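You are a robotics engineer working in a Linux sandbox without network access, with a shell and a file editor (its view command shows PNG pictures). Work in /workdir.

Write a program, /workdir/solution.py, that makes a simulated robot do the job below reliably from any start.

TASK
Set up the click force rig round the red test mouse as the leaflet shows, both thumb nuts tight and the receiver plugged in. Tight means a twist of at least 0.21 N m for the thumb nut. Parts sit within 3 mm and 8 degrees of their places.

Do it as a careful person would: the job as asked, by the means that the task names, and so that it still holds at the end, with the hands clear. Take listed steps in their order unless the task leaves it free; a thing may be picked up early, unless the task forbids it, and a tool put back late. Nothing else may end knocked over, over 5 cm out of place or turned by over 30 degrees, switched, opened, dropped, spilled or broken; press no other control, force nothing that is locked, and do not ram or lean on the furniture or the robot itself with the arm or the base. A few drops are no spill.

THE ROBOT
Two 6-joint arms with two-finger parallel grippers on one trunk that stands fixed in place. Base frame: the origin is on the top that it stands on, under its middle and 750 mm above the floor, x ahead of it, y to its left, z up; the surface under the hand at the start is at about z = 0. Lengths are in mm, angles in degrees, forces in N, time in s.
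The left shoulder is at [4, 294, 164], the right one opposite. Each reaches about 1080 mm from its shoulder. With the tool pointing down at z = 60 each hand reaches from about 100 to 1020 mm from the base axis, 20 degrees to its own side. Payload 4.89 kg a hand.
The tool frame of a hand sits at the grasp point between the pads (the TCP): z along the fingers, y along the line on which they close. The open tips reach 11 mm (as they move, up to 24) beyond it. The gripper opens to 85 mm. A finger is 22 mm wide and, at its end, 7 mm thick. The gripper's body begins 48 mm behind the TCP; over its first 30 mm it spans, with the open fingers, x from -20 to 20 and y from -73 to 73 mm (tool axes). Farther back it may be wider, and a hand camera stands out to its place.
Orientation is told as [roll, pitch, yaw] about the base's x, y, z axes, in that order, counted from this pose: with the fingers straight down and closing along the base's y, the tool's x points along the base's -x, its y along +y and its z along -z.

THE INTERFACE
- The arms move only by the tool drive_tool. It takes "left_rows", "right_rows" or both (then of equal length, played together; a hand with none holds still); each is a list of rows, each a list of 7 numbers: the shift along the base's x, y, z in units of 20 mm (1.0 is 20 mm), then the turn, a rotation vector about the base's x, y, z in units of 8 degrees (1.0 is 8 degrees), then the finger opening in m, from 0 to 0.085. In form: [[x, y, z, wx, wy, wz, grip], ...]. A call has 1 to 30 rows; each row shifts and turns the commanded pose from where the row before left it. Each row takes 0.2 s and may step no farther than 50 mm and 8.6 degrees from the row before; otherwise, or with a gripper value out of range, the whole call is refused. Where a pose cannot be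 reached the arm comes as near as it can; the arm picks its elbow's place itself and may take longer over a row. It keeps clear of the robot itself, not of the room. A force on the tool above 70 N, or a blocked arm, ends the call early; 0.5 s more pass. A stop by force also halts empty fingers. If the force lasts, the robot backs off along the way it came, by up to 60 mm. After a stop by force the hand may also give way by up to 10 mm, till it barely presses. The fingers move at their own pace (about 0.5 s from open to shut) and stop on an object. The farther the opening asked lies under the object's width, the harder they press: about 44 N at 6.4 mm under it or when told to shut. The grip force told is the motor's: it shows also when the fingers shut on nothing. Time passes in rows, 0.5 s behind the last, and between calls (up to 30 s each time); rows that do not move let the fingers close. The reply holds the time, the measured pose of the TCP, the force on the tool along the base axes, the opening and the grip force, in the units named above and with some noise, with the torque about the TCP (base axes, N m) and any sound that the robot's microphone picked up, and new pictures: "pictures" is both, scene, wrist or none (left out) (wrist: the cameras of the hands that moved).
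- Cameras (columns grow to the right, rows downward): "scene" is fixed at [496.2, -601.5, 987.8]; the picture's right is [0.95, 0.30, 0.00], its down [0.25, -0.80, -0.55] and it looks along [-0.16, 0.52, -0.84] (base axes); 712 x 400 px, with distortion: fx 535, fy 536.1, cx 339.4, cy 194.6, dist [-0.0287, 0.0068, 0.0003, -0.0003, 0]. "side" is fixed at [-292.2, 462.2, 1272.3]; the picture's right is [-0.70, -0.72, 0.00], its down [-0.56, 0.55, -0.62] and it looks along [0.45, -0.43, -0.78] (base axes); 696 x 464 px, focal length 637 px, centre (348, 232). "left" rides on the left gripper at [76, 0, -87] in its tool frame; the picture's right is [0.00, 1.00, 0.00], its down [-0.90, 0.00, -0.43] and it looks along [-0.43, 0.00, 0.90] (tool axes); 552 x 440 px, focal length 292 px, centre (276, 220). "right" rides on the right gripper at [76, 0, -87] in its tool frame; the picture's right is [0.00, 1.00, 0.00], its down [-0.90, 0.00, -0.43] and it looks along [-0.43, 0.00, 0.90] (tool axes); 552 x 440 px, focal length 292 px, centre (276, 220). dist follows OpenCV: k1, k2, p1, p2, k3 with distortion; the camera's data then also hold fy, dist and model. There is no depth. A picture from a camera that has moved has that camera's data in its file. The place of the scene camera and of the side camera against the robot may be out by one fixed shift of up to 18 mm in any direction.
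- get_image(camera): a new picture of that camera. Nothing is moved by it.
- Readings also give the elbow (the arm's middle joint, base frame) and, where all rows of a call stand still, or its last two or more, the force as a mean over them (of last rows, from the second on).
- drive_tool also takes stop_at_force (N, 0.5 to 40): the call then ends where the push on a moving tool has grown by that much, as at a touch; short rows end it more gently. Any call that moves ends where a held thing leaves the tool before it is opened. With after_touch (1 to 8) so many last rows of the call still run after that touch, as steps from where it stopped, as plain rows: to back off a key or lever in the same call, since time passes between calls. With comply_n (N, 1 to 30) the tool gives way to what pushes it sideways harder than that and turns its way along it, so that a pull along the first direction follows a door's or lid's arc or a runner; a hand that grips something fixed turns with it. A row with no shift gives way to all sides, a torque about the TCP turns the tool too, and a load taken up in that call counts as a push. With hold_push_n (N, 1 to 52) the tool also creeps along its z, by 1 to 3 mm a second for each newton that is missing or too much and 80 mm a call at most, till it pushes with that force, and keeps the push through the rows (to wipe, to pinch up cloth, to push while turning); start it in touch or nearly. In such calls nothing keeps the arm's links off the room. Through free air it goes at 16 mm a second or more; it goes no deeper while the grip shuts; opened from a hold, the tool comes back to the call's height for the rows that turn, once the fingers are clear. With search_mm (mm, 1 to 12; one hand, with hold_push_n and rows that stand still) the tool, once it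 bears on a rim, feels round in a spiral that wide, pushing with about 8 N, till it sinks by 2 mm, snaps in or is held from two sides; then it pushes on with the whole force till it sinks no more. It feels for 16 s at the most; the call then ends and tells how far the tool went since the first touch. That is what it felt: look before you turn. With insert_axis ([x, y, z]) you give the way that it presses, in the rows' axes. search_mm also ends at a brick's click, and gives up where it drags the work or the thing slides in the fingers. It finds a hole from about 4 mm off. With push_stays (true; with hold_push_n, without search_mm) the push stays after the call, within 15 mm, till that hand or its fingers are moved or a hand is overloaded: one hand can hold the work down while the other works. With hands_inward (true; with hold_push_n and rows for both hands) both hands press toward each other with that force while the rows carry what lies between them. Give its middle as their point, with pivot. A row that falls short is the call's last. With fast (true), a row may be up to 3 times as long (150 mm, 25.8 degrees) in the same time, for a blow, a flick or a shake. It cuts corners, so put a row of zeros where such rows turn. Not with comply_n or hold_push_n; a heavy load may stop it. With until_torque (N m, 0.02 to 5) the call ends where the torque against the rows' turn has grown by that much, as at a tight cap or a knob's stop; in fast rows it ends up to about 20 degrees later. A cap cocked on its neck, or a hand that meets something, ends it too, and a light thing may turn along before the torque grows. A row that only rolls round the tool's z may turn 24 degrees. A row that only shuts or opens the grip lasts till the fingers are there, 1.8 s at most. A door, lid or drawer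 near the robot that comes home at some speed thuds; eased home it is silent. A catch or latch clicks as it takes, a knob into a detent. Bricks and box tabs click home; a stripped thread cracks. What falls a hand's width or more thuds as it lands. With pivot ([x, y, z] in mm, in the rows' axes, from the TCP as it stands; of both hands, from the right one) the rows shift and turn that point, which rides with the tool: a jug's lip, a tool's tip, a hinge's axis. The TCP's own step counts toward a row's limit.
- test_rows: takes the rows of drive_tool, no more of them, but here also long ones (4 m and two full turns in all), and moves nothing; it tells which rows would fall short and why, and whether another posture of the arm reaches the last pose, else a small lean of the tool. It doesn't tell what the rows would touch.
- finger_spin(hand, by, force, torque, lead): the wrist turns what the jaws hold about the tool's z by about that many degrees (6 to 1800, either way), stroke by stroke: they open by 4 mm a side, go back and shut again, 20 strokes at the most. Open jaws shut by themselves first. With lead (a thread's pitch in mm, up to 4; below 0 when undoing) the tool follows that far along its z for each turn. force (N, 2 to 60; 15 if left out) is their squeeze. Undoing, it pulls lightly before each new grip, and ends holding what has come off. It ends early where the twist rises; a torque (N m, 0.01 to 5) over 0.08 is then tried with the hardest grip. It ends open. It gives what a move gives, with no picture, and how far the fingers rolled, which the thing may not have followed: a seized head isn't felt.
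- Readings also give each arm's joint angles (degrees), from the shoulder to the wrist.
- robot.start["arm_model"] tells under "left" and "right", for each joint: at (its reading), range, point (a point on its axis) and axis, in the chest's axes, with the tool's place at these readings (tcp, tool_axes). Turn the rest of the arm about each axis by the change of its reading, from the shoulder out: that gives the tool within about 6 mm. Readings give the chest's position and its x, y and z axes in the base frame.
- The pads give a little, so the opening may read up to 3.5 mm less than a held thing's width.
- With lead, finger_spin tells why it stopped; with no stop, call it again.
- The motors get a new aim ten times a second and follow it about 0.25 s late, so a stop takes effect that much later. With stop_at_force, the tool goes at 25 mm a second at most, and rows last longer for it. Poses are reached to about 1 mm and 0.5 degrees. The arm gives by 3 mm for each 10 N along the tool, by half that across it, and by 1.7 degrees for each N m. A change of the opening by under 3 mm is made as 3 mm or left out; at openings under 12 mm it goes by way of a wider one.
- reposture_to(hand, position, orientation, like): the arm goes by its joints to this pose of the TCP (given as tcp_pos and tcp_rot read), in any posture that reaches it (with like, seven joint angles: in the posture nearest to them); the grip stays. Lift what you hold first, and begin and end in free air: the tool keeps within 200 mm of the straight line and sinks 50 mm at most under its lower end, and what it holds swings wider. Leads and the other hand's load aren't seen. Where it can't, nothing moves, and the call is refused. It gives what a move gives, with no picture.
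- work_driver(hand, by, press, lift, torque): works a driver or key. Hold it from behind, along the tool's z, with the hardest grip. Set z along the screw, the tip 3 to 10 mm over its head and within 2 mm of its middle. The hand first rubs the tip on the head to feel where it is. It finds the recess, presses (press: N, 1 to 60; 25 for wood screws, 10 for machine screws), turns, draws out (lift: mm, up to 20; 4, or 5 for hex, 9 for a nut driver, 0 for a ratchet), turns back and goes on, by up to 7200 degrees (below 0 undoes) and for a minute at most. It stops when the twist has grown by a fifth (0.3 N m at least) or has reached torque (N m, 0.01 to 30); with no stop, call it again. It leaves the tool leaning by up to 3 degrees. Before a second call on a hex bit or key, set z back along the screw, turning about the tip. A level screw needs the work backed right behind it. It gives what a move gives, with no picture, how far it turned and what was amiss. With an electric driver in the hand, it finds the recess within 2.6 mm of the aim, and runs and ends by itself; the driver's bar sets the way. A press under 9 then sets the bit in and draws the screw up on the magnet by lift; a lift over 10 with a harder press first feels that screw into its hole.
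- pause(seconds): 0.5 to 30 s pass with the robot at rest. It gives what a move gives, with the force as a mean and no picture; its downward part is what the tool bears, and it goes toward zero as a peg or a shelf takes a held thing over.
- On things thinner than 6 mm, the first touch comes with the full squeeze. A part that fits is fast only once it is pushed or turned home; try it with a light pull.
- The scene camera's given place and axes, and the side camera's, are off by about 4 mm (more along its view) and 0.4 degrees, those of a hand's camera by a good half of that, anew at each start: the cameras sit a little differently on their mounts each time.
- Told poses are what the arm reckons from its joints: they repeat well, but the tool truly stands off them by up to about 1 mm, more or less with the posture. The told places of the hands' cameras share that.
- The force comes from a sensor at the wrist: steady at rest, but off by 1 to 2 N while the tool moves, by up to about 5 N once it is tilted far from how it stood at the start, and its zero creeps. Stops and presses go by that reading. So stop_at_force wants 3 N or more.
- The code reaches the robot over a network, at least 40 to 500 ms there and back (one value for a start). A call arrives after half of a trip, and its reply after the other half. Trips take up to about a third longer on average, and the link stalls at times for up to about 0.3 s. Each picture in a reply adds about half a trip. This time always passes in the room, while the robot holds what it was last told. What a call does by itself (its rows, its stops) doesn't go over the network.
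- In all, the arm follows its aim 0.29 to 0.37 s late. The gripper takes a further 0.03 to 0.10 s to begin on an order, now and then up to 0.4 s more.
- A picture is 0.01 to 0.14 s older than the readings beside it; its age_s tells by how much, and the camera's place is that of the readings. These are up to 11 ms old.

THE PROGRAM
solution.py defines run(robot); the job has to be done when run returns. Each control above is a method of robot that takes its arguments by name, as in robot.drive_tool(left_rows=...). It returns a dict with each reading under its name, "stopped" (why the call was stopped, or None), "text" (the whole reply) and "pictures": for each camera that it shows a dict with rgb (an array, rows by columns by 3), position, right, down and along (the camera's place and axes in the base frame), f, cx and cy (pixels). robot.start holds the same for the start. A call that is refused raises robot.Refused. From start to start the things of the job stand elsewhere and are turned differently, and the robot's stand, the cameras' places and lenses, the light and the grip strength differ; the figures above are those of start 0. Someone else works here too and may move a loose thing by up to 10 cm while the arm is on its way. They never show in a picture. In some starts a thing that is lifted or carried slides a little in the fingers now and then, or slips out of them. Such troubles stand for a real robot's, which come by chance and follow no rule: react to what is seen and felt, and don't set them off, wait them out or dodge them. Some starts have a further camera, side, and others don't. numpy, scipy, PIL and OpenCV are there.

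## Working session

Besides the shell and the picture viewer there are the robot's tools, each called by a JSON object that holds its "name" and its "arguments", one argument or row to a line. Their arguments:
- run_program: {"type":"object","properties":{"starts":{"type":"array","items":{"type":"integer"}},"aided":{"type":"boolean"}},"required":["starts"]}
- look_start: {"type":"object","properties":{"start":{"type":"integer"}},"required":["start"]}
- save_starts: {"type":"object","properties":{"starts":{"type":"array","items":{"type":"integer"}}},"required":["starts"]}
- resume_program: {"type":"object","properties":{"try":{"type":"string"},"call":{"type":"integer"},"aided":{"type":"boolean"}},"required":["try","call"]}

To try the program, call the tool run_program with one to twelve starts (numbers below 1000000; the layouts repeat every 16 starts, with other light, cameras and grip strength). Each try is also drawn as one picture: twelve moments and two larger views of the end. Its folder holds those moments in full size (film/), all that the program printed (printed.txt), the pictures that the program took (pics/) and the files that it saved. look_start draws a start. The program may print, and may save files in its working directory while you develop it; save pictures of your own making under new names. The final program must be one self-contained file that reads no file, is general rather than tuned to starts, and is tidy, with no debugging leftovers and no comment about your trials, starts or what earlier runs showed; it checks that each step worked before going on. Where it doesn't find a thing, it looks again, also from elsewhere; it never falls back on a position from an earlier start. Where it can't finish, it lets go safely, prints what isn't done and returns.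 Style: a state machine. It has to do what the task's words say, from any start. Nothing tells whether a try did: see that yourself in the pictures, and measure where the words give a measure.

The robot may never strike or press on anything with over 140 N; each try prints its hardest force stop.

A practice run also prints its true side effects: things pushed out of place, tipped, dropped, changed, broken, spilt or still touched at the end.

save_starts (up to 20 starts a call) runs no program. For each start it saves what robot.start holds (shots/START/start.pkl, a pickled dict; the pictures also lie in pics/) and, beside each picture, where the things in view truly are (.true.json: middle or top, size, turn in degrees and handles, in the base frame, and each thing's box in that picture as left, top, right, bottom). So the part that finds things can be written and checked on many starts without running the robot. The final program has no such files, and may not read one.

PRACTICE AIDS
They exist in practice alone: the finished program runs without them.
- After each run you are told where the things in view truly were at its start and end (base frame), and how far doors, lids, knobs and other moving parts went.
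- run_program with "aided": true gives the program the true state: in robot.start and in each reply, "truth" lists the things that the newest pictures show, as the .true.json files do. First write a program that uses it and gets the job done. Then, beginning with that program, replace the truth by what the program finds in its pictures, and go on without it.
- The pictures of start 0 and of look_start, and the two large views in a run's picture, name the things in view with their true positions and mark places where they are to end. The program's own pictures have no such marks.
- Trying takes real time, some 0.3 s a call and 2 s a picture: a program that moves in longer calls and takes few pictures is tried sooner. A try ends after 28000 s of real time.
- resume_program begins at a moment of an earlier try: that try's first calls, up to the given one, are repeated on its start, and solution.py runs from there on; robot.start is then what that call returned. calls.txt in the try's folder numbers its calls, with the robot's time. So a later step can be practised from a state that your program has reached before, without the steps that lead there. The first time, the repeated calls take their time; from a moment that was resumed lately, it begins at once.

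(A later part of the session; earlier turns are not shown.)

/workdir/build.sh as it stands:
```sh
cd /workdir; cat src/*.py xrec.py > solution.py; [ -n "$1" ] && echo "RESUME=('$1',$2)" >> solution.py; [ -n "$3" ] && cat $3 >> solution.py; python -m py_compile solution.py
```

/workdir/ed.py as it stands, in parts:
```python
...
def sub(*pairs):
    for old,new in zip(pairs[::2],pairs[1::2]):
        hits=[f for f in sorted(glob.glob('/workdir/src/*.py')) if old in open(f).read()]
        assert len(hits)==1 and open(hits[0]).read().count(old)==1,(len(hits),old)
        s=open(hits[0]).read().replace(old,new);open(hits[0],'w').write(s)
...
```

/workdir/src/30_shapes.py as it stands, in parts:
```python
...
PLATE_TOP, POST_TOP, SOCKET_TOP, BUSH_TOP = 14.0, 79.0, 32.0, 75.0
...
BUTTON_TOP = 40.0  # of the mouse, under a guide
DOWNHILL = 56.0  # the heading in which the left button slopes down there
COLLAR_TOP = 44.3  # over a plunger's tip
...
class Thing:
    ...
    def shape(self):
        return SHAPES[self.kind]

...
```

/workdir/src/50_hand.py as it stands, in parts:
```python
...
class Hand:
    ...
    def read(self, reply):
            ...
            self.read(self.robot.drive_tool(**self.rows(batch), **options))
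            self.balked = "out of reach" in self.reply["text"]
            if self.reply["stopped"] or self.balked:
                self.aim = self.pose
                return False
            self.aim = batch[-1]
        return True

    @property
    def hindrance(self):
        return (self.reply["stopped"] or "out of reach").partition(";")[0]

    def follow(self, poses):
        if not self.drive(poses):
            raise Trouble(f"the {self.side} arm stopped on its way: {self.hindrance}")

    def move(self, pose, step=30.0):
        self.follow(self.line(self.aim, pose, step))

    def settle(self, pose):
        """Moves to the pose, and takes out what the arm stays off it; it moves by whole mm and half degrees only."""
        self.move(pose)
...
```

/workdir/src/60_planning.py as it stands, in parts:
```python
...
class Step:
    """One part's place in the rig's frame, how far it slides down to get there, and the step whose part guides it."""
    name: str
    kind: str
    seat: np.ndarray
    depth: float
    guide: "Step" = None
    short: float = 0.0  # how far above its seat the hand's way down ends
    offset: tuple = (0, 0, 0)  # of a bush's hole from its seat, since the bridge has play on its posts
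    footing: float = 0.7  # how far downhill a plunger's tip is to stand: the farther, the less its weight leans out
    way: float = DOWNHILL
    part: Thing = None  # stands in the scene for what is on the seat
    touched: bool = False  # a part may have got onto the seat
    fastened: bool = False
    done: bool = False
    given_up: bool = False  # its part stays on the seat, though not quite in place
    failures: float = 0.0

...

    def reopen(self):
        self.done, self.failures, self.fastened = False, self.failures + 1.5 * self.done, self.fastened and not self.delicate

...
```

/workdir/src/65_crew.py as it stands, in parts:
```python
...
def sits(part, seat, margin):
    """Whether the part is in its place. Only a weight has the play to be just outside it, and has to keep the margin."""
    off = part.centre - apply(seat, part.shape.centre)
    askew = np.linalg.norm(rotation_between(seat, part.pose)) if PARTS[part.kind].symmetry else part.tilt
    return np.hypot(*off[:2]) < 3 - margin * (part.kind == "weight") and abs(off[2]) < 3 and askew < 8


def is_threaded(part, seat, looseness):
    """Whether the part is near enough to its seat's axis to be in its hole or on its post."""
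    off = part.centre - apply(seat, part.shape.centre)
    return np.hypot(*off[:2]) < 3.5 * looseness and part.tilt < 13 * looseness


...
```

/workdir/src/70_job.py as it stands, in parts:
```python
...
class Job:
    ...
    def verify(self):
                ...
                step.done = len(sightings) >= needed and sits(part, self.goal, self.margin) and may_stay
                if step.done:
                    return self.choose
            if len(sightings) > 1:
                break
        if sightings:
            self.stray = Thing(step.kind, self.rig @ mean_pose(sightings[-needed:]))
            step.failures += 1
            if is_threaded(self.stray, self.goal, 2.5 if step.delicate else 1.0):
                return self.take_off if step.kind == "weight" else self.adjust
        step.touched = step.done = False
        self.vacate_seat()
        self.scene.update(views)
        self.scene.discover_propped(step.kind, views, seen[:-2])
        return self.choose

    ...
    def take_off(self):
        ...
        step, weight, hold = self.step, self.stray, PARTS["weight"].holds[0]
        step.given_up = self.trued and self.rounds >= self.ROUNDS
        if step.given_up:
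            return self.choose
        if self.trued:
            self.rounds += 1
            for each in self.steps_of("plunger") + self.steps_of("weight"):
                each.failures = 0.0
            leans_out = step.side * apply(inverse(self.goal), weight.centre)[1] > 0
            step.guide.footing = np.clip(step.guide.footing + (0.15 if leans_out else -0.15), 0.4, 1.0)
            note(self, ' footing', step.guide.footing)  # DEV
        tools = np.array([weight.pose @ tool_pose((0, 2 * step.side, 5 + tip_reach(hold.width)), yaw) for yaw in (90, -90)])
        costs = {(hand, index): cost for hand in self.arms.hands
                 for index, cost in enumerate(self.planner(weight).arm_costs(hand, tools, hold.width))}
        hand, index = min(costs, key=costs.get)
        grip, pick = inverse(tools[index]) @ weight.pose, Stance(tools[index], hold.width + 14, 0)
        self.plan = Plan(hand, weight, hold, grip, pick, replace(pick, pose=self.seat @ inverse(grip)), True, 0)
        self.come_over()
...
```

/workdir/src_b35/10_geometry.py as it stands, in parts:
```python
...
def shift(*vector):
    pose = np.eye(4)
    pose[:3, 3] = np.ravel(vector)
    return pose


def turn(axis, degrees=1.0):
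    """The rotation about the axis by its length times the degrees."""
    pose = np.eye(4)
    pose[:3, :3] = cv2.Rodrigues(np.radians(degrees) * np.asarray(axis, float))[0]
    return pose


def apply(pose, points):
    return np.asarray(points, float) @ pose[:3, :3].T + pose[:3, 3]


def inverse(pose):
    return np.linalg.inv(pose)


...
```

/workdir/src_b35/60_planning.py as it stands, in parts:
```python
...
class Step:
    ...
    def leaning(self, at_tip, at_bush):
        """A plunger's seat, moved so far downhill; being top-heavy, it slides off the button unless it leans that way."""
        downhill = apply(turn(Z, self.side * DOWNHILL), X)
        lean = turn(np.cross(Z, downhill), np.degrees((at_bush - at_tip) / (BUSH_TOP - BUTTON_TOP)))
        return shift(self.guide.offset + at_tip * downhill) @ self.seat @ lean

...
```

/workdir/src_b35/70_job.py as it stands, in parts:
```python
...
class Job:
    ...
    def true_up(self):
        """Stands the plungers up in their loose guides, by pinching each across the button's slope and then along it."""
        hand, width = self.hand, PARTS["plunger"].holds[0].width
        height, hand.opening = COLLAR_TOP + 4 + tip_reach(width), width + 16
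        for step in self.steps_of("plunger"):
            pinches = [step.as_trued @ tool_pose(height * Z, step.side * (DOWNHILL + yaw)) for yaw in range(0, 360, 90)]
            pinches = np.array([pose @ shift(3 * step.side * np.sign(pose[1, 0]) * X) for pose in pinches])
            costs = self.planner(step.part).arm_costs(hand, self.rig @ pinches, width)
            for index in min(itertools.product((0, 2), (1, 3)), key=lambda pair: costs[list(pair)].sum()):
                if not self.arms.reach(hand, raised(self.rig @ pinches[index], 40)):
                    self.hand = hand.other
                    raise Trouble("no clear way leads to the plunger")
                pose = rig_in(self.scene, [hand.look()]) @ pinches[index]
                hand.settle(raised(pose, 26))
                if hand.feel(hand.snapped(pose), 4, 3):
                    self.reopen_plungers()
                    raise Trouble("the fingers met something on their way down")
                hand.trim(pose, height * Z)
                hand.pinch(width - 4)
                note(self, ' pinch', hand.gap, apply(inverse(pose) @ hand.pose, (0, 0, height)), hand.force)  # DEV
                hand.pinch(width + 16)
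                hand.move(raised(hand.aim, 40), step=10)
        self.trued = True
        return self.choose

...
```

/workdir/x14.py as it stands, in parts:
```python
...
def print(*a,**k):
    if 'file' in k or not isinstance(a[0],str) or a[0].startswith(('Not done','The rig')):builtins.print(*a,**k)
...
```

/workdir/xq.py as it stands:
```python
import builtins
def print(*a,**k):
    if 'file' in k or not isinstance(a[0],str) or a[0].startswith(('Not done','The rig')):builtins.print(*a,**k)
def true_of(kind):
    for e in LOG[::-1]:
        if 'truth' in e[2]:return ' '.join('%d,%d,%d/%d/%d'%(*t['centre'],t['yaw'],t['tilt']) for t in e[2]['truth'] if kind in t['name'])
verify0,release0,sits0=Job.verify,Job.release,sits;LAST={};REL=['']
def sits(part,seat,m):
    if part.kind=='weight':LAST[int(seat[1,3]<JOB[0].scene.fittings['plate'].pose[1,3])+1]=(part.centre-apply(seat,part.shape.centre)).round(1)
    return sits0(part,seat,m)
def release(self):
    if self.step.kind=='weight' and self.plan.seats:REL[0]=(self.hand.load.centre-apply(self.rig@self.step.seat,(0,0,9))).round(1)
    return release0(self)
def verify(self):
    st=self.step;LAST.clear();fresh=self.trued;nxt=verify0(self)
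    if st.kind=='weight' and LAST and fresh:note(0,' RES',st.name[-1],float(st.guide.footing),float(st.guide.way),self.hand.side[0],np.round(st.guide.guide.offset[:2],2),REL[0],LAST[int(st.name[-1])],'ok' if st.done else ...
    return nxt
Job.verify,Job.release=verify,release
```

```bash
cd /workdir && cat xrec.py | head -50; cat > an42.py <<'E'
import pickle,glob,sys,re,numpy as np
for d in sorted(sum([glob.glob('runs/%s*'%p) for p in sys.argv[1:]],[])):
    L=open(d+'/notes.txt').read().split('\n')
    res=lambda l:np.array(re.findall(r'\[(.*?)\]',l)[2].split(),float)
    cases=[];again=False
    for l in L:
        if ' AGAIN' in l:again=True
        elif ' RES' in l:
            if not again:
                r=res(l);s=1 if 'RES 1' in l else -1
                if np.hypot(*r[:2])<2.7 and r[0]*.6+s*r[1]*.8<.6:cases.append((int(l.split()[0]),s,r))
            again=False
    if not cases:continue
    LOG=pickle.load(open(d+'/log.pkl','rb'))
    for n,s,r in cases:
        out=[]
        for k in range(n-6,min(n+48,len(LOG))):
            t=LOG[k][2].get('truth')
            if t:
                w=[x for x in t if 'weight' in x['name'] and 85<x['centre'][2]<97]
                b=[x for x in t if 'bridge' in x['name']]
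                w=[x for x in w if b and s*(x['centre'][1]-b[0]['centre'][1])>0]
                if w:out.append('%d:%d'%(k-n,min(w[0]['tilt'],180-w[0]['tilt'])))
        ev=[(int(l.split()[0])-n,l.split()[1][:4]) for l in L if l and n<int(l.split()[0])<n+48 and l.split()[1] in('enter','release','take_off')]
        print(d[-4:],n,s,r[:2],' '.join(out),ev)
E
python an42.py 040 041 | cut -c1-220
```

```text
import pickle,time,traceback
np.set_printoptions(suppress=True,linewidth=200,precision=2)
LOG=[]
class Rec:
    def __init__(s,r):
        s.r=r;s.start=r.start;s.Refused=r.Refused;s.n=0;s.pics=0;s.keep('start',{},r.start)
    def keep(s,name,kw,d):
        e=dict(d);e['pictures']={c:{k:v for k,v in p.items() if k!='rgb'} for c,p in d.get('pictures',{}).items()};LOG.append((name,kw,e))
    def __getattr__(s,name):
        def call(**kw):
            d=getattr(s.r,name)(**kw);s.n+=1;s.keep(name,kw,d);return d
        return call
def dump(job):
    return dict(fittings=[(t.kind,t.pose.copy(),t.score) for t in job.scene.fittings.values() if t],loose=[(t.kind,t.pose.copy(),t.score) for t in job.scene.loose],built=[(t.kind,t.pose.copy(),t.score) for t in job.scene.built],
                cams={h.side:(h.camera.mount_error,list(h.camera.offsets[:12]),list(h.camera.tints)) for h in job.arms.hands},hands={h.side:(h.aim,h.pose,h.gap,h.load and h.load.kind,h.grip) for h in job.arms.hands})
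NOTES=open('notes.txt','w');SNAP={};GRIPS={}
def said(hand):
    t=hand.reply['text'];return ' '.join(l for l in t.split('\n') if not l.startswith(('left','right','clock','chest'))).replace('; the commanded pose is now the measured one','')[:300]
JOB=[]
def note(job,*a):
    job=JOB[0]
    if a[0] in(' grip',' held'):GRIPS[job.robot.n]=(job.hand.load.kind,job.hand.grip.copy(),a[0])
    if a[0]=='choose':SNAP[job.robot.n]=dict(dump(job),trued=job.trued,done=[s.done for s in job.steps],offsets=[s.offset for s in job.steps],touched=[s.touched for s in job.steps])
    print(job.robot.n,*([job.step.name] if a[0]=='approach' else []),*[round(float(x),2) if isinstance(x,(float,np.floating)) else x for x in a],file=NOTES,flush=True)
def restore(job,D):
    job.scene.fittings={k:Thing(k,p,s) for k,p,s in D['fittings']};job.scene.loose=[Thing(*t) for t in D['loose']];job.scene.built=[Thing(*t) for t in D['built']]
    for h in job.arms.hands:h.camera=Camera(*D['cams'][h.side]);h.opening=h.gap
    job.scene.built=[];job.scene.holder_emptied=not any(holder_under(t) for t in job.scene.loose);job.trued=D.get('trued',False)
    for s,d,o,t in zip(job.steps,D['done'],D.get('offsets',[OLD.get(RESUME[0],(-.6,0,0))]*17),D.get('touched',D['done'])):
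        s.offset=o;s.touched=t
        if d:job.step=s;job.occupy_seat();s.fastened=s.done=True
OLD={'019_start18':(-.6,-.55,0),'019_start20':(-.68,.38,0),'019_start21':(-.57,.07,0),'019_start23':(-.78,.38,0)}
RESUME=None
def run(robot):
    global RESUME
    if robot.start['clock']>1:
        import glob
        for d in sorted(glob.glob('/workdir/runs/0[2-9]*'))[::-1]:
            try:L=pickle.load(open(d+'/log.pkl','rb'));S=pickle.load(open(d+'/snap.pkl','rb'))
            except Exception:continue
            hit=[k for k in S if k and k<len(L) and abs(L[k][2].get('clock',[e[2]['clock'] for e in L[:k] if 'clock' in e[2]][-1])-robot.start['clock'])<4 and all(np.abs(np.subtract([e[2][x] for e in L[:k+1] if x in e[2]][-1],robot.start[x])).max()<1.5 for x in('left_tcp_pos','right_tcp_pos'))]
            if hit:RESUME=(d.split('/')[-1],hit[0]);print('resume',RESUME);break
    if RESUME and 'arm_model' not in robot.start:robot.start['arm_model']=pickle.load(open('/workdir/shots/0/start.pkl','rb'))['arm_model']
    job=Job(Rec(robot));t=time.time();JOB.append(job)
    try:
        if RESUME:
            restore(job,pickle.load(open(f'/workdir/runs/{RESUME[0]}/snap.pkl','rb'))[RESUME[1]]);job.survey=job.choose;job.surveyed=True;job.last_seen=job.scene.fittings['plate'].centre
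        job.run()
    except Exception:traceback.print_exc()
1603 615 -1 [-1.8 -1.6] -6:3 -5:3 -4:3 -3:3 -2:3 -1:3 0:3 1:3 2:3 3:3 4:3 5:3 6:3 7:3 8:3 9:3 10:3 11:3 12:3 13:3 14:3 15:3 16:3 17:3 18:3 19:3 20:3 21:3 22:3 23:3 24:3 25:3 26:3 27:7 28:7 29:7 30:7 31:7 32:7 33:7 34:7 3
1603 1034 1 [0.1 0.5] -6:1 -5:1 -4:1 -3:1 -2:1 -1:1 0:1 1:1 2:1 3:1 4:1 5:1 6:1 7:1 8:1 9:1 10:1 11:1 12:1 13:1 14:1 15:1 16:1 17:1 18:1 19:1 20:1 21:1 22:1 23:1 24:1 25:1 26:1 27:1 28:1 29:1 30:1 31:1 32:1 33:1 34:1 35:
1605 516 1 [0.6 0.1] -6:1 -5:1 -4:1 -3:1 -2:1 -1:1 0:1 1:1 2:1 13:1 14:1 15:1 16:1 17:1 18:1 19:1 20:1 21:1 22:1 23:1 24:1 25:1 26:1 27:1 28:1 29:1 30:1 31:1 32:1 33:1 34:1 35:1 36:1 37:1 38:1 39:1 40:1 41:1 42:1 43:1 44
1605 800 -1 [-1.1 -1.2] -6:2 -5:2 -4:2 -3:2 -2:2 -1:2 0:2 1:2 2:2 3:2 4:2 5:2 6:2 7:2 8:2 9:2 10:2 11:2 12:2 13:2 14:2 15:2 16:2 17:2 18:2 19:2 20:2 21:2 22:2 23:2 24:2 25:2 26:2 27:2 28:2 29:2 30:2 43:2 44:2 45:2 46:2 4
1606 799 1 [ 1.4 -0.5] -6:1 -5:1 -4:1 -3:1 -2:1 -1:1 0:1 1:1 2:1 3:1 4:1 5:1 6:1 7:1 8:1 9:1 10:1 11:1 12:1 13:1 14:1 15:1 16:1 17:1 18:1 19:1 20:1 21:1 22:1 23:1 24:1 25:1 26:1 27:1 28:1 29:1 30:1 31:1 32:1 33:1 34:1 35
1612 771 -1 [0.6 0.1] -6:1 -5:1 -4:1 -3:1 -2:1 -1:1 0:1 1:1 2:1 3:1 4:1 5:1 6:1 7:1 8:1 9:1 10:1 11:1 12:1 13:1 14:1 15:1 16:1 17:1 18:1 19:1 20:1 21:1 22:1 23:1 24:1 25:1 26:1 27:1 28:1 29:1 30:1 31:1 32:1 33:1 34:1 35:
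1612 989 -1 [1.2 0.3] -6:1 -5:1 -4:1 -3:1 -2:1 -1:1 0:1 1:1 2:1 3:1 4:1 5:1 6:1 7:1 8:1 9:1 10:1 11:1 12:1 13:1 14:1 15:1 16:1 17:1 18:1 19:1 20:1 21:1 22:1 23:1 24:1 25:1 26:1 27:1 28:1 29:1 30:1 31:1 32:1 33:1 34:1 35:
1615 945 1 [0.4 0.1] -6:1 -5:1 -4:1 -3:1 -2:1 -1:1 0:1 1:1 2:1 3:1 4:1 5:1 6:1 7:1 8:1 9:1 10:1 11:1 12:1 13:1 14:1 15:1 16:1 17:1 18:1 19:1 20:1 21:1 22:1 23:1 24:1 25:1 26:1 27:1 28:1 29:1 30:1 31:1 32:1 33:1 34:1 35:1
1615 1162 1 [-0.5  1.1] -6:2 -5:2 -4:2 -3:2 -2:2 -1:2 0:2 1:2 2:2 3:2 4:2 5:2 6:2 7:2 8:2 9:2 10:2 11:2 12:2 13:2 14:2 15:2 16:2 17:2 18:2 19:2 20:2 21:2 22:2 23:2 24:2 25:2 26:2 27:2 28:2 29:2 30:2 31:2 32:2 33:2 34:2 3
1616 1093 -1 [-0.7 -0.7] -6:1 -5:1 -4:1 -3:1 -2:1 -1:1 0:1 1:1 2:1 3:1 4:1 5:1 6:1 7:1 8:1 9:1 10:1 11:1 12:1 13:1 14:1 15:1 16:1 17:1 18:1 19:1 20:1 21:1 22:1 23:1 24:1 25:1 26:1 27:1 28:0 29:0 30:0 31:0 32:0 33:0 34:0 
1616 1329 -1 [ 0.3 -0.4] -6:1 -5:1 -4:1 -3:1 -2:1 -1:1 0:1 1:1 2:1 3:1 4:1 5:1 6:1 7:1 8:1 9:1 10:1 11:1 12:1 13:1 14:1 15:1 16:1 17:1 18:1 19:1 20:1 21:1 22:1 23:1 24:1 25:1 26:1 27:8 28:8 29:8 30:8 31:8 32:8 33:8 34:8 
1618 973 1 [-0.1  0. ] -6:1 -5:1 -4:1 -3:1 -2:1 -1:1 0:1 1:1 2:1 3:1 4:1 5:1 6:1 7:1 8:1 9:1 10:1 11:1 12:1 13:1 14:1 15:1 16:1 17:1 18:1 19:8 20:8 21:8 22:9 23:9 24:9 25:9 26:9 27:9 28:9 29:9 30:9 31:9 32:9 33:9 34:9 35
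1618 1610 1 [-0.1  0.5] -6:1 -5:1 -4:1 -3:1 -2:1 -1:1 0:1 1:1 2:1 3:1 4:1 5:1 6:1 7:1 8:1 9:1 10:1 11:1 12:1 13:1 14:1 15:1 16:1 17:1 18:1 19:1 20:6 21:6 22:6 23:6 24:6 25:6 26:6 27:6 28:6 29:6 30:6 31:6 32:6 33:6 34:6 3
1620 738 -1 [-0.1 -0.8] -6:0 -5:0 -4:0 -3:0 -2:0 -1:0 0:0 1:0 2:0 3:0 4:0 5:0 6:0 7:0 8:0 9:0 10:0 11:0 12:0 13:0 14:0 15:0 16:0 17:0 18:0 19:0 20:0 21:0 22:0 23:0 24:0 25:0 26:1 27:1 28:1 29:1 30:1 31:1 32:1 33:1 34:1 3
1623 765 1 [0.4 0.3] -6:1 -5:1 -4:1 -3:1 -2:1 -1:1 0:1 1:1 2:1 3:1 4:1 5:1 6:1 7:1 8:1 9:1 10:1 11:1 12:1 13:1 14:1 15:1 16:1 17:1 18:1 19:1 20:1 21:1 22:1 23:1 24:1 25:1 26:1 27:1 28:1 29:1 30:1 31:1 32:1 33:1 34:1 35:1
1624 569 1 [-1.   1.1] -6:1 -5:1 -4:1 -3:1 -2:1 -1:1 0:1 1:1 2:1 3:1 4:1 5:1 6:1 7:1 8:1 9:1 10:1 11:1 12:1 13:1 14:1 15:1 16:1 17:1 18:1 19:1 20:1 21:1 22:1 23:1 24:1 25:1 26:1 27:1 28:1 29:1 30:1 31:1 32:1 33:1 34:1 35
1624 822 -1 [-0.2 -0.4] -6:1 -5:1 -4:1 -3:1 -2:1 -1:1 0:1 1:1 2:1 3:1 4:1 5:1 6:1 7:1 8:1 9:1 10:1 11:1 12:1 13:1 14:1 15:1 16:1 17:1 18:1 19:1 20:1 21:1 22:1 23:1 24:1 25:1 26:2 27:6 28:6 29:6 30:6 31:6 32:6 33:6 34:6 3
1624 1491 -1 [0.8 0.1] -6:1 -5:1 -4:1 -3:1 -2:1 -1:1 0:1 1:1 2:1 3:1 4:1 5:1 6:1 7:1 8:1 9:1 10:1 11:1 []
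1625 554 1 [ 1.3 -0.4] -6:2 -5:2 -4:2 -3:2 -2:2 -1:2 0:2 1:2 2:2 3:2 4:2 5:2 6:2 7:2 8:2 9:2 10:2 11:2 12:2 13:2 14:2 15:2 16:2 17:2 18:2 19:2 20:2 21:2 22:2 23:2 24:2 25:2 26:2 27:2 28:2 29:2 30:2 31:2 32:2 33:2 34:2 35
1625 1393 1 [-0.2  0.2] -6:1 -5:1 -4:1 -3:1 -2:1 -1:1 0:1 1:1 2:1 3:1 4:1 5:1 6:1 7:1 8:1 9:1 10:1 11:1 12:1 13:1 14:1 15:1 16:1 17:1 18:1 19:1 20:1 21:1 22:1 23:1 24:1 25:1 26:1 27:1 28:16 29:16 30:16 31:16 32:16 33:16 
1626 1471 1 [-0.1  0.7] -6:1 -5:1 -4:1 -3:1 -2:1 -1:1 0:1 1:1 2:1 3:1 4:1 5:1 6:1 7:1 8:1 9:1 10:1 11:1 12:1 13:1 14:1 15:1 16:1 17:1 18:1 19:1 20:1 21:1 22:1 23:1 24:1 25:1 26:1 27:1 28:1 29:1 30:1 31:1 32:1 33:1 34:1 3
1627 658 1 [-0.9  0.8] -6:1 -5:1 -4:1 -3:1 -2:1 -1:1 0:1 1:1 2:1 3:1 4:1 5:1 6:1 7:1 8:1 9:1 10:1 11:1 12:1 13:1 14:1 15:1 16:1 17:1 18:1 19:1 20:1 21:2 22:5 23:5 24:5 25:5 26:5 27:5 28:5 29:5 30:5 31:5 32:5 33:5 34:5 35
```

```bash
cd /workdir && grep -H "RES.*\(-8.4\|-7.3\| 8.4\|-7\. \| 7\. \)" runs/041*/notes.txt | cut -c10-170; awk '$1>=1225 && $1<=1300' runs/041_start1618/notes.txt | grep -v " rig \| held \| seen\| shut\| grip " | cut -c1-120 | head -50
```

```text
start1618/notes.txt:1205  RES 1 1.35 56.0 l [-0.47 -0.6 ] [-0.   0.4 -0.4] [-2.5 -8.4 -3.4] BAD 333,-24,89/4/15 308,-205,9/-47/0
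start1620/notes.txt:483  RES 1 1.35 56.0 l [-0.68  0.12] [-0.6  1.2 -0.3] [-1.2 -7.  -3. ] BAD 575,-382,9/-80/0 384,-73,89/140/14
start1625/notes.txt:798  RES 1 1.35 56.0 r [-0.65 -0.57] [-0.   0.4  0.6] [-7.3 -6.5 -4.1] BAD 131,100,9/111/0 328,29,89/-113/164
1227  down [ 0.31  0.19 -2.84] [-0.1  1.6  0.4]
1227 release
1230 choose
1230 weight 1 approach
1230  plan left [ 307.83 -205.11    9.  ] [ 307.83 -205.11   27.  ] [ 0.  0. 27.] True 1.04 36.0
1232 grasp
1238 carry
1239 align
1243  on plunger [-0.46 -1.82 -1.5 ] 12.5 0.69
1243 TROUBLE the plunger 1 does not show in its place
1243 recover
1245 carry
1246 align
1250  on plunger [-0.48 -1.45 -0.87] 13.48 0.67
1250 TROUBLE the plunger 1 does not show in its place
1250 recover
1252 carry
1253 align
1257 set_down
1261  down [0.12 0.04 0.21] [0.6 1.9 1.7]
1261 release
1264 choose
1264 verify
1269  on plunger [ 0.21 -3.2  -3.3 ] 11.1 0.71
1274  on plunger [-0.44 -2.85 -3.07] 14.25 0.66
1274 adjust
1282 lower
1283  down False [-0.25 -0.07 -0.08] [-0.1  1.   0.5]
1283 release
1285 verify
1289  on plunger [ 0.6   0.87 -0.78] 3.81 0.78
1289 choose
1289 verify
1294  on plunger [-0.45 -1.47 -2.2 ] 1.01 0.75
1299  on plunger [-0.46 -1.74 -1.43] 2.73 0.73
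1299 adjust
```

```bash
cd /workdir && awk '$1>=1205 && $1<=1227' runs/041_start1618/notes.txt | grep -v " rig \| held " | cut -c1-150 | head -30;echo; awk '$1>=798 && $1<=822' runs/041_start1625/notes.txt | grep -v " rig \| held " | cut -c1-150 | head -30; echo; awk '$1>=483 && $1<=560' runs/041_start1620/notes.txt | grep -v " rig \| held " | grep "on \|pinch\|TRO\|take_off\|TRUE" | cut -c1-150 | head -30
```

```text
1205  on weight [-2.66 -8.34 -2.98] 17.62 0.64
1205  propped 5 [332.71 -24.14  89.01] 164.68 0.74
1205  RES 1 1.35 56.0 l [-0.47 -0.6 ] [-0.   0.4 -0.4] [-2.5 -8.4 -3.4] BAD 333,-24,89/4/15 308,-205,9/-47/0
1205 choose
1205 weight 1 approach
1205  plan left [332.71 -24.14  89.01] [333.43 -20.48 111.75] [-9.44  0.   30.  ] False 2.97 36.0
1209  propped 1 [332.2  -25.9   95.37] 79.47 0.49
1209  seen [ 0.13 -0.06  0.  ] 0.64 164.68
1209  plan left [332.84 -24.2   89.01] [333.44 -20.52 111.75] [-9.44  0.   30.  ] False 2.86 36.0
1211  seen [-0.16  0.16  0.  ] 0.67 164.68
1211 grasp
1216  shut 20.4 22 [ 0.73 -0.35  0.55] [0.8  1.84 1.05] 35.8
1217  grip [-0.26  0.    0.4 ] 0.76 70
1218 carry
1219 align
1223 set_down
1227  down [ 0.31  0.19 -2.84] [-0.1  1.6  0.4]
1227 release

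798  on weight [-7.37 -6.39 -3.27] 14.58 0.56
798  propped 5 [327.56  28.59  88.73] 16.05 0.6
798  RES 1 1.35 56.0 r [-0.65 -0.57] [-0.   0.4  0.6] [-7.3 -6.5 -4.1] BAD 131,100,9/111/0 328,29,89/-113/164
798 choose
798 weight 1 approach
798  plan right [327.56  28.59  88.73] [332.24  33.02 110.65] [ 3.96  0.   30.57] False 6.31 36.0
800  seen [-0.11  0.01  0.  ] 0.73 16.05
800 grasp
804  shut 20.4 22 [0.35 0.19 0.55] [-0.02 -0.23  0.93] 25.3
805  grip [0.4  0.   0.73] 0.59 73
806 carry
807 align
812 set_down
815  down [ 0.15 -0.35  1.32] [-0.1 -1.   1.8]
815 release
818 choose
818 weight 1 approach
818  plan right [131.   100.38   9.  ] [131.   100.38  27.  ] [ 0.  0. 27.] True 1.19 36.0
820  seen [-0.75  0.13  0.  ] 0.83 0.0
820 grasp

483  on weight [-1.24 -6.96 -3.42] 17.2 0.52
497  on plunger [ 0.55 -1.38 -0.22] 1.69 0.7
511  on weight [-5.48 -0.46  0.28] 6.4 0.6
516  on weight [-5.17 -0.74  0.38] 5.35 0.56
521  on weight [-2.88 -5.33  0.96] 7.55 0.44
526  on weight [-1.4  -6.37 -4.16] 12.62 0.44
526  TRUE 385,-66,67/-159/11 383,-95,66/-157/6 m 357,-80,30/-90/0
531  on weight [-1.44 -6.5  -3.07] 10.92 0.59
536  on weight [-1.39 -6.81 -3.17] 13.11 0.5
536 take_off
544  pinch left 22.0 [-0.28 -0.36  0.97]
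```

```bash
cd /workdir && cat ed.py && cp -r src src_b41 && python - <<'E'
from ed import *
sub('30_shapes','DOWNHILL = 56.0  # the heading in which the left button slopes down there','DOWNHILL = 47.0  # about the heading in which the left button slopes down there') if False else None
E
grep -n "\.way\|way:" src/*.py
```

```text
import glob
def sub(*pairs):
    for old,new in zip(pairs[::2],pairs[1::2]):
        hits=[f for f in sorted(glob.glob('/workdir/src/*.py')) if old in open(f).read()]
        assert len(hits)==1 and open(hits[0]).read().count(old)==1,(len(hits),old)
        s=open(hits[0]).read().replace(old,new);open(hits[0],'w').write(s)
def between(a,b,new):
    hits=[f for f in sorted(glob.glob('/workdir/src/*.py')) if a in open(f).read()];assert len(hits)==1,(hits,a)
    s=open(hits[0]).read();assert s.count(a)==1,a;i=s.index(a);j=len(s) if b is None else s.index(b,i+1);open(hits[0],'w').write(s[:i]+new+s[j:])
src/50_hand.py:77:            raise Trouble(f"the {self.side} arm stopped on its way: {self.hindrance}")
src/50_hand.py:245:        nodes = self.waypoints(hand, hand.aim, goal)
src/60_planning.py:20:    way: float = DOWNHILL
src/60_planning.py:41:        downhill = apply(turn(Z, self.side * self.way), X)
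src/70_job.py:383:            pinches = [step.as_trued @ tool_pose(height * Z, step.side * (step.way + yaw)) for yaw in range(0, 360, 90)]
```

```bash
cd /workdir && python - <<'E'
from ed import *
sub('DOWNHILL = 56.0  # the heading in which the left button slopes down there','DOWNHILL = 47.0  # about the heading in which the left button slopes down there',
'    way: float = DOWNHILL\n','',
'self.side * self.way','self.side * DOWNHILL',
'(step.way + yaw)','(DOWNHILL + yaw)',
'footing: float = 0.7  #','footing: float = 0.95  #',
'(0.15 if leans_out else -0.15), 0.4, 1.0)','(0.1 if leans_out else -0.1), 0.7, 1.15)',
'is_threaded(self.stray, self.goal, 2.5 if step.delicate else 1.0)','is_threaded(self.stray, self.goal)',
'def is_threaded(part, seat, looseness):','def is_threaded(part, seat):',
'''    off = part.centre - apply(seat, part.shape.centre)
    return np.hypot(*off[:2]) < 3.5 * looseness''','''    off, looseness = part.centre - apply(seat, part.shape.centre), {"plunger": 2.5, "weight": 3.6}.get(part.kind, 1.0)
    return np.hypot(*off[:2]) < 3.5 * looseness''',
'''leans_out = step.side * apply(inverse(self.goal), weight.centre)[1] > 0''','''leans_out = apply(inverse(self.goal), weight.centre) @ step.downhill > 0''',
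'''        downhill = apply(turn(Z, self.side * DOWNHILL), X)
        lean = turn(np.cross(Z, downhill), np.degrees((at_bush - at_tip) / (BUSH_TOP - BUTTON_TOP)))
        return shift(self.guide.offset + at_tip * downhill) @ self.seat @ lean''','''        lean = turn(np.cross(Z, self.downhill), np.degrees((at_bush - at_tip) / (BUSH_TOP - BUTTON_TOP)))
        return shift(self.guide.offset + at_tip * self.downhill) @ self.seat @ lean''',
'''    def reopen(self):
''','''    @property
    def downhill(self):
        return apply(turn(Z, self.side * DOWNHILL), X)

    def reopen(self):
''')
E
sed -i 's/float(st.guide.way)/47./' xq.py; awk '$1>=1445 && $1<=1462' runs/041_start1616/notes.txt | cut -c1-150; awk '$1>=243 && $1<=262' runs/041_start1626/notes.txt | cut -c1-150;  awk '$1>=440 && $1<=490' runs/041_start1627/notes.txt | grep -v " rig "| cut -c1-150; awk '$1>=1405 && $1<=1422' runs/041_start1627/notes.txt | cut -c1-150
```

```text
1448  shut 6.1 6 [ 0.3  -0.21  0.74] [-0.38 -3.66 -0.95] 34.5
1449  grip [-0.71 -0.    0.97] 0.88 10
1451 lower
1452  down False [ 0.38 -0.19 -0.57] [-1.1 -4.6 -2.4]
1452 release
1454 TROUBLE the left arm stopped on its way: out of reach
1454 recover
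1457 choose
1457 verify
1459  rig [-0.37  0.04  0.85] 0.1 0.73 250
1459  on plunger [ 0.06 -0.68 -2.44] 2.16 0.83
246  rig [-0.6  -0.43 -0.  ] 0.16 0.58 972
246  on spacer [ 0.56  0.13 -0.74] 0.34 0.74
246 choose
246 bridge approach
246  plan right [ 441.69 -369.6     6.  ] [ 441.69 -369.6    26.5 ] [ 0.   0.  26.5] True 2.1 46.0
248  seen [ 0.19 -0.86  0.  ] 0.82 0.0
248 grasp
251 TROUBLE the fingers met something on their way down
251 recover
255 choose
255 search
259 choose
259 bridge approach
259  plan right [ 484.39 -449.9     6.  ] [ 484.39 -449.9    26.5 ] [ 0.   0.  26.5] True 1.98 46.0
261  seen [-0.26 -0.05  0.  ] 0.82 0.0
261 grasp
440 align
444  held still [0.6  0.47 0.5  0.46] [-0.  0. -0.] 0.0
444  on bush [ 0.6  -0.46 -0.75] 0.83 0.92
444  guide [ 0.53 -0.34 -0.75] [ 0.68 -0.59 -0.75] 0.92 124
444 enter
448  in True [-0.22 -0.01  1.04] [ 0.5 -0.6  5.5]
451  in True [ 0.98 -0.11  1.04] [ 0.8 -0.5  5. ]
455  in True [-0.92  0.89  1.04] [ 1.  -0.5  5.8]
458  in True [ 2.48 -0.91  1.04] [ 1.3 -0.4  5.9]
461  in True [-2.22  0.99  1.04] [ 1.  -0.2  5.1]
461 TROUBLE the part does not go in
461 recover
463 carry
464 align
468  held still [0.58 0.43 0.35 0.36] [-0.  0. -0.] 0.0
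468  on bush [-0.49  0.18  0.05] 0.29 0.94
468  guide [-0.54  0.17  0.05] [-0.44  0.2   0.05] 0.94 124
468 enter
471  in True [-0.36 -0.09  1.63] [ 1.3 -0.3  5.6]
474  in True [ 1.44 -0.29  1.63] [ 0.8 -0.4  5.3]
477  in True [-1.76  0.41  1.23] [ 0.6 -0.3  4.8]
480  in True [ 2.04 -1.09  1.63] [ 0.7 -0.2  5.6]
485  in False [-2.46  1.71 -5.87] [ 0.2 -0.2  4.6]
485 lower
487  down False [0.06 0.21 0.28] [0.  0.3 7.6]
487 release
489 verify
1405  pinch left 21.7 [ 0.28 -0.15  0.22]
1407 carry
1408 align
1412  held still [0.86 0.73 0.68 0.65] [-0.  0. -0.] 0.0
1412 set_down
1416 TROUBLE something is in the way on the bench
1416 recover
1420 choose
1420 verify
```

```bash
cd /workdir && python - <<'E'
import pickle,numpy as np
L=pickle.load(open('runs/041_start1616/log.pkl','rb'))
for k in (1453,1454,1456):
    print(k,L[k][0],{a:(np.round(np.sum(b,0),2).tolist(),len(b)) if 'rows' in a else b for a,b in L[k][1].items()});print(L[k][2]['text'][:900])
E
awk '$1>=1457 && $1<=1485' runs/041_start1616/notes.txt | grep -v " rig " | cut -c1-150
```

```text
1453 drive_tool {'left_rows': ([0.0, 0.0, 0.0, 0.0, -0.0, 0.0, 0.03], 2)}
clock: 3098.1
left_tcp_pos: [395.3, -155.7, 111.4]
left_tcp_rot: [0.8, 53.8, -46.4]
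left_force: [-0.9, -4.5, -2.2]
left_mean force: [-0.86, -4.54, -2.13]
left_torque: [0.58, 0.18, -0.47]
left_finger_gap: 16.0
left_finger_force: 0.1
left_joint angles: [48.0, 69.1, 0.0, 18.1, 33.3, 89.5, 1.0]
left_elbow: [320.1, 120.0, 316.1]
right_tcp_pos: [496.6, -476.1, 399.3]
right_tcp_rot: [-0.5, 0.1, -24.7]
right_force: [-0.2, -1.5, 0.2]
right_mean force: [-0.34, -1.56, -0.19]
right_torque: [0.27, -0.01, 0.02]
right_finger_gap: 41.6
right_finger_force: 0.0
right_joint angles: [-24.7, -9.1, 0.0, 90.6, 81.4, 90.5, 0.0]
right_elbow: [1.9, -386.1, 584.0]
left joints allow a turn about the tool's z of: [170.0, -170.0]
chest position: [-0.1, 0.0, 164.1]
chest axes: [[1.0, 0.0, 0.0], [0.0, 1.0, 0.0], [0.0, 0.0, 1.0]]
1454 drive_tool {'left_rows': ([-0.02, -0.02, 2.9, 0.0, -0.0, 0.0, 0.08], 5)}
clock: 3100.2
left_tcp_pos: [393.6, -154.6, 160.8]
left_tcp_rot: [0.8, 53.8, -46.4]
left_force: [-1.0, -4.9, -3.9]
left_torque: [0.75, 0.29, -0.52]
left_finger_gap: 16.0
left_finger_force: 0.1
left_joint angles: [48.0, 73.3, 0.0, 2.2, 21.7, 89.5, 1.0]
left_elbow: [326.9, 112.9, 286.0]
left hand out of reach, approached as far as the arm can: row 5 (row 5: joint 3 at its end (1 is at the shoulder); short by 9.0 mm and 0.0 degrees)
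right_tcp_pos: [496.6, -476.1, 399.3]
right_tcp_rot: [-0.5, 0.1, -24.7]
right_force: [-0.3, -1.7, -0.1]
right_torque: [0.28, -0.03, 0.02]
right_finger_gap: 41.6
right_finger_force: 0.1
right_joint angles: [-24.7, -9.1, 0.0, 90.6, 81.4, 90.5, 0.0]
right_elbow: [1.9, -386.1, 584.0]
left joints allow a turn about the tool's z of: [170.0, -170.0]
chest position: [-0.1, 0.0, 164.1]
chest axes: [[1.0, 0.0, 0.0], [0.0, 1.0, 0.0], [0.0, 0.0, 1.0]]
1456 drive_tool {'left_rows': ([0.0, 0.0, 0.0, 0.0, 0.0, 0.0, 0.04], 2)}
clock: 3104.1
left_tcp_pos: [393.6, -154.5, 160.6]
left_tcp_rot: [0.8, 53.9, -46.4]
left_force: [-1.2, -4.9, -3.6]
left_mean force: [-1.11, -4.97, -3.76]
left_torque: [0.72, 0.25, -0.53]
left_finger_gap: 19.8
left_finger_force: 0.0
left_joint angles: [48.0, 73.3, 0.0, 2.2, 21.6, 89.5, 1.0]
left_elbow: [326.9, 112.9, 286.0]
right_tcp_pos: [496.6, -476.1, 399.3]
right_tcp_rot: [-0.5, 0.1, -24.7]
right_force: [-0.1, -1.6, -0.2]
right_mean force: [-0.27, -1.6, -0.17]
right_torque: [0.28, 0.01, 0.02]
right_finger_gap: 41.6
right_finger_force: 0.1
right_joint angles: [-24.7, -9.1, 0.0, 90.6, 81.4, 90.5, 0.0]
right_elbow: [1.9, -386.1, 584.0]
left joints allow a turn about the tool's z of: [170.0, -170.0]
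chest position: [-0.1, 0.0, 164.1]
chest axes: [[1.0, 0.0, 0.0], [0.0, 1.0, 0.0], [0.0, 0.0, 1.0]]
1457 choose
1457 verify
1459  on plunger [ 0.06 -0.68 -2.44] 2.16 0.83
1464  on plunger [ 0.06 -1.47 -0.45] 2.78 0.78
1464 adjust
1469  shut 6.1 6 [-0.41 -0.46  0.23] [-0.19  0.03  0.75] 33.5
1470  grip [-0.   0.   0.1] 0.56 7
1472 lower
1473  down False [-0.31 -1.08  0.01] [-0.3  0.2  0. ]
1473 release
1475 verify
1479  on plunger [-0.77 -0.98  0.81] 3.61 0.71
1479 choose
1479 true_up
```

```bash
cd /workdir && sh build.sh "" "" xq.py
```

```text
(no output)
```

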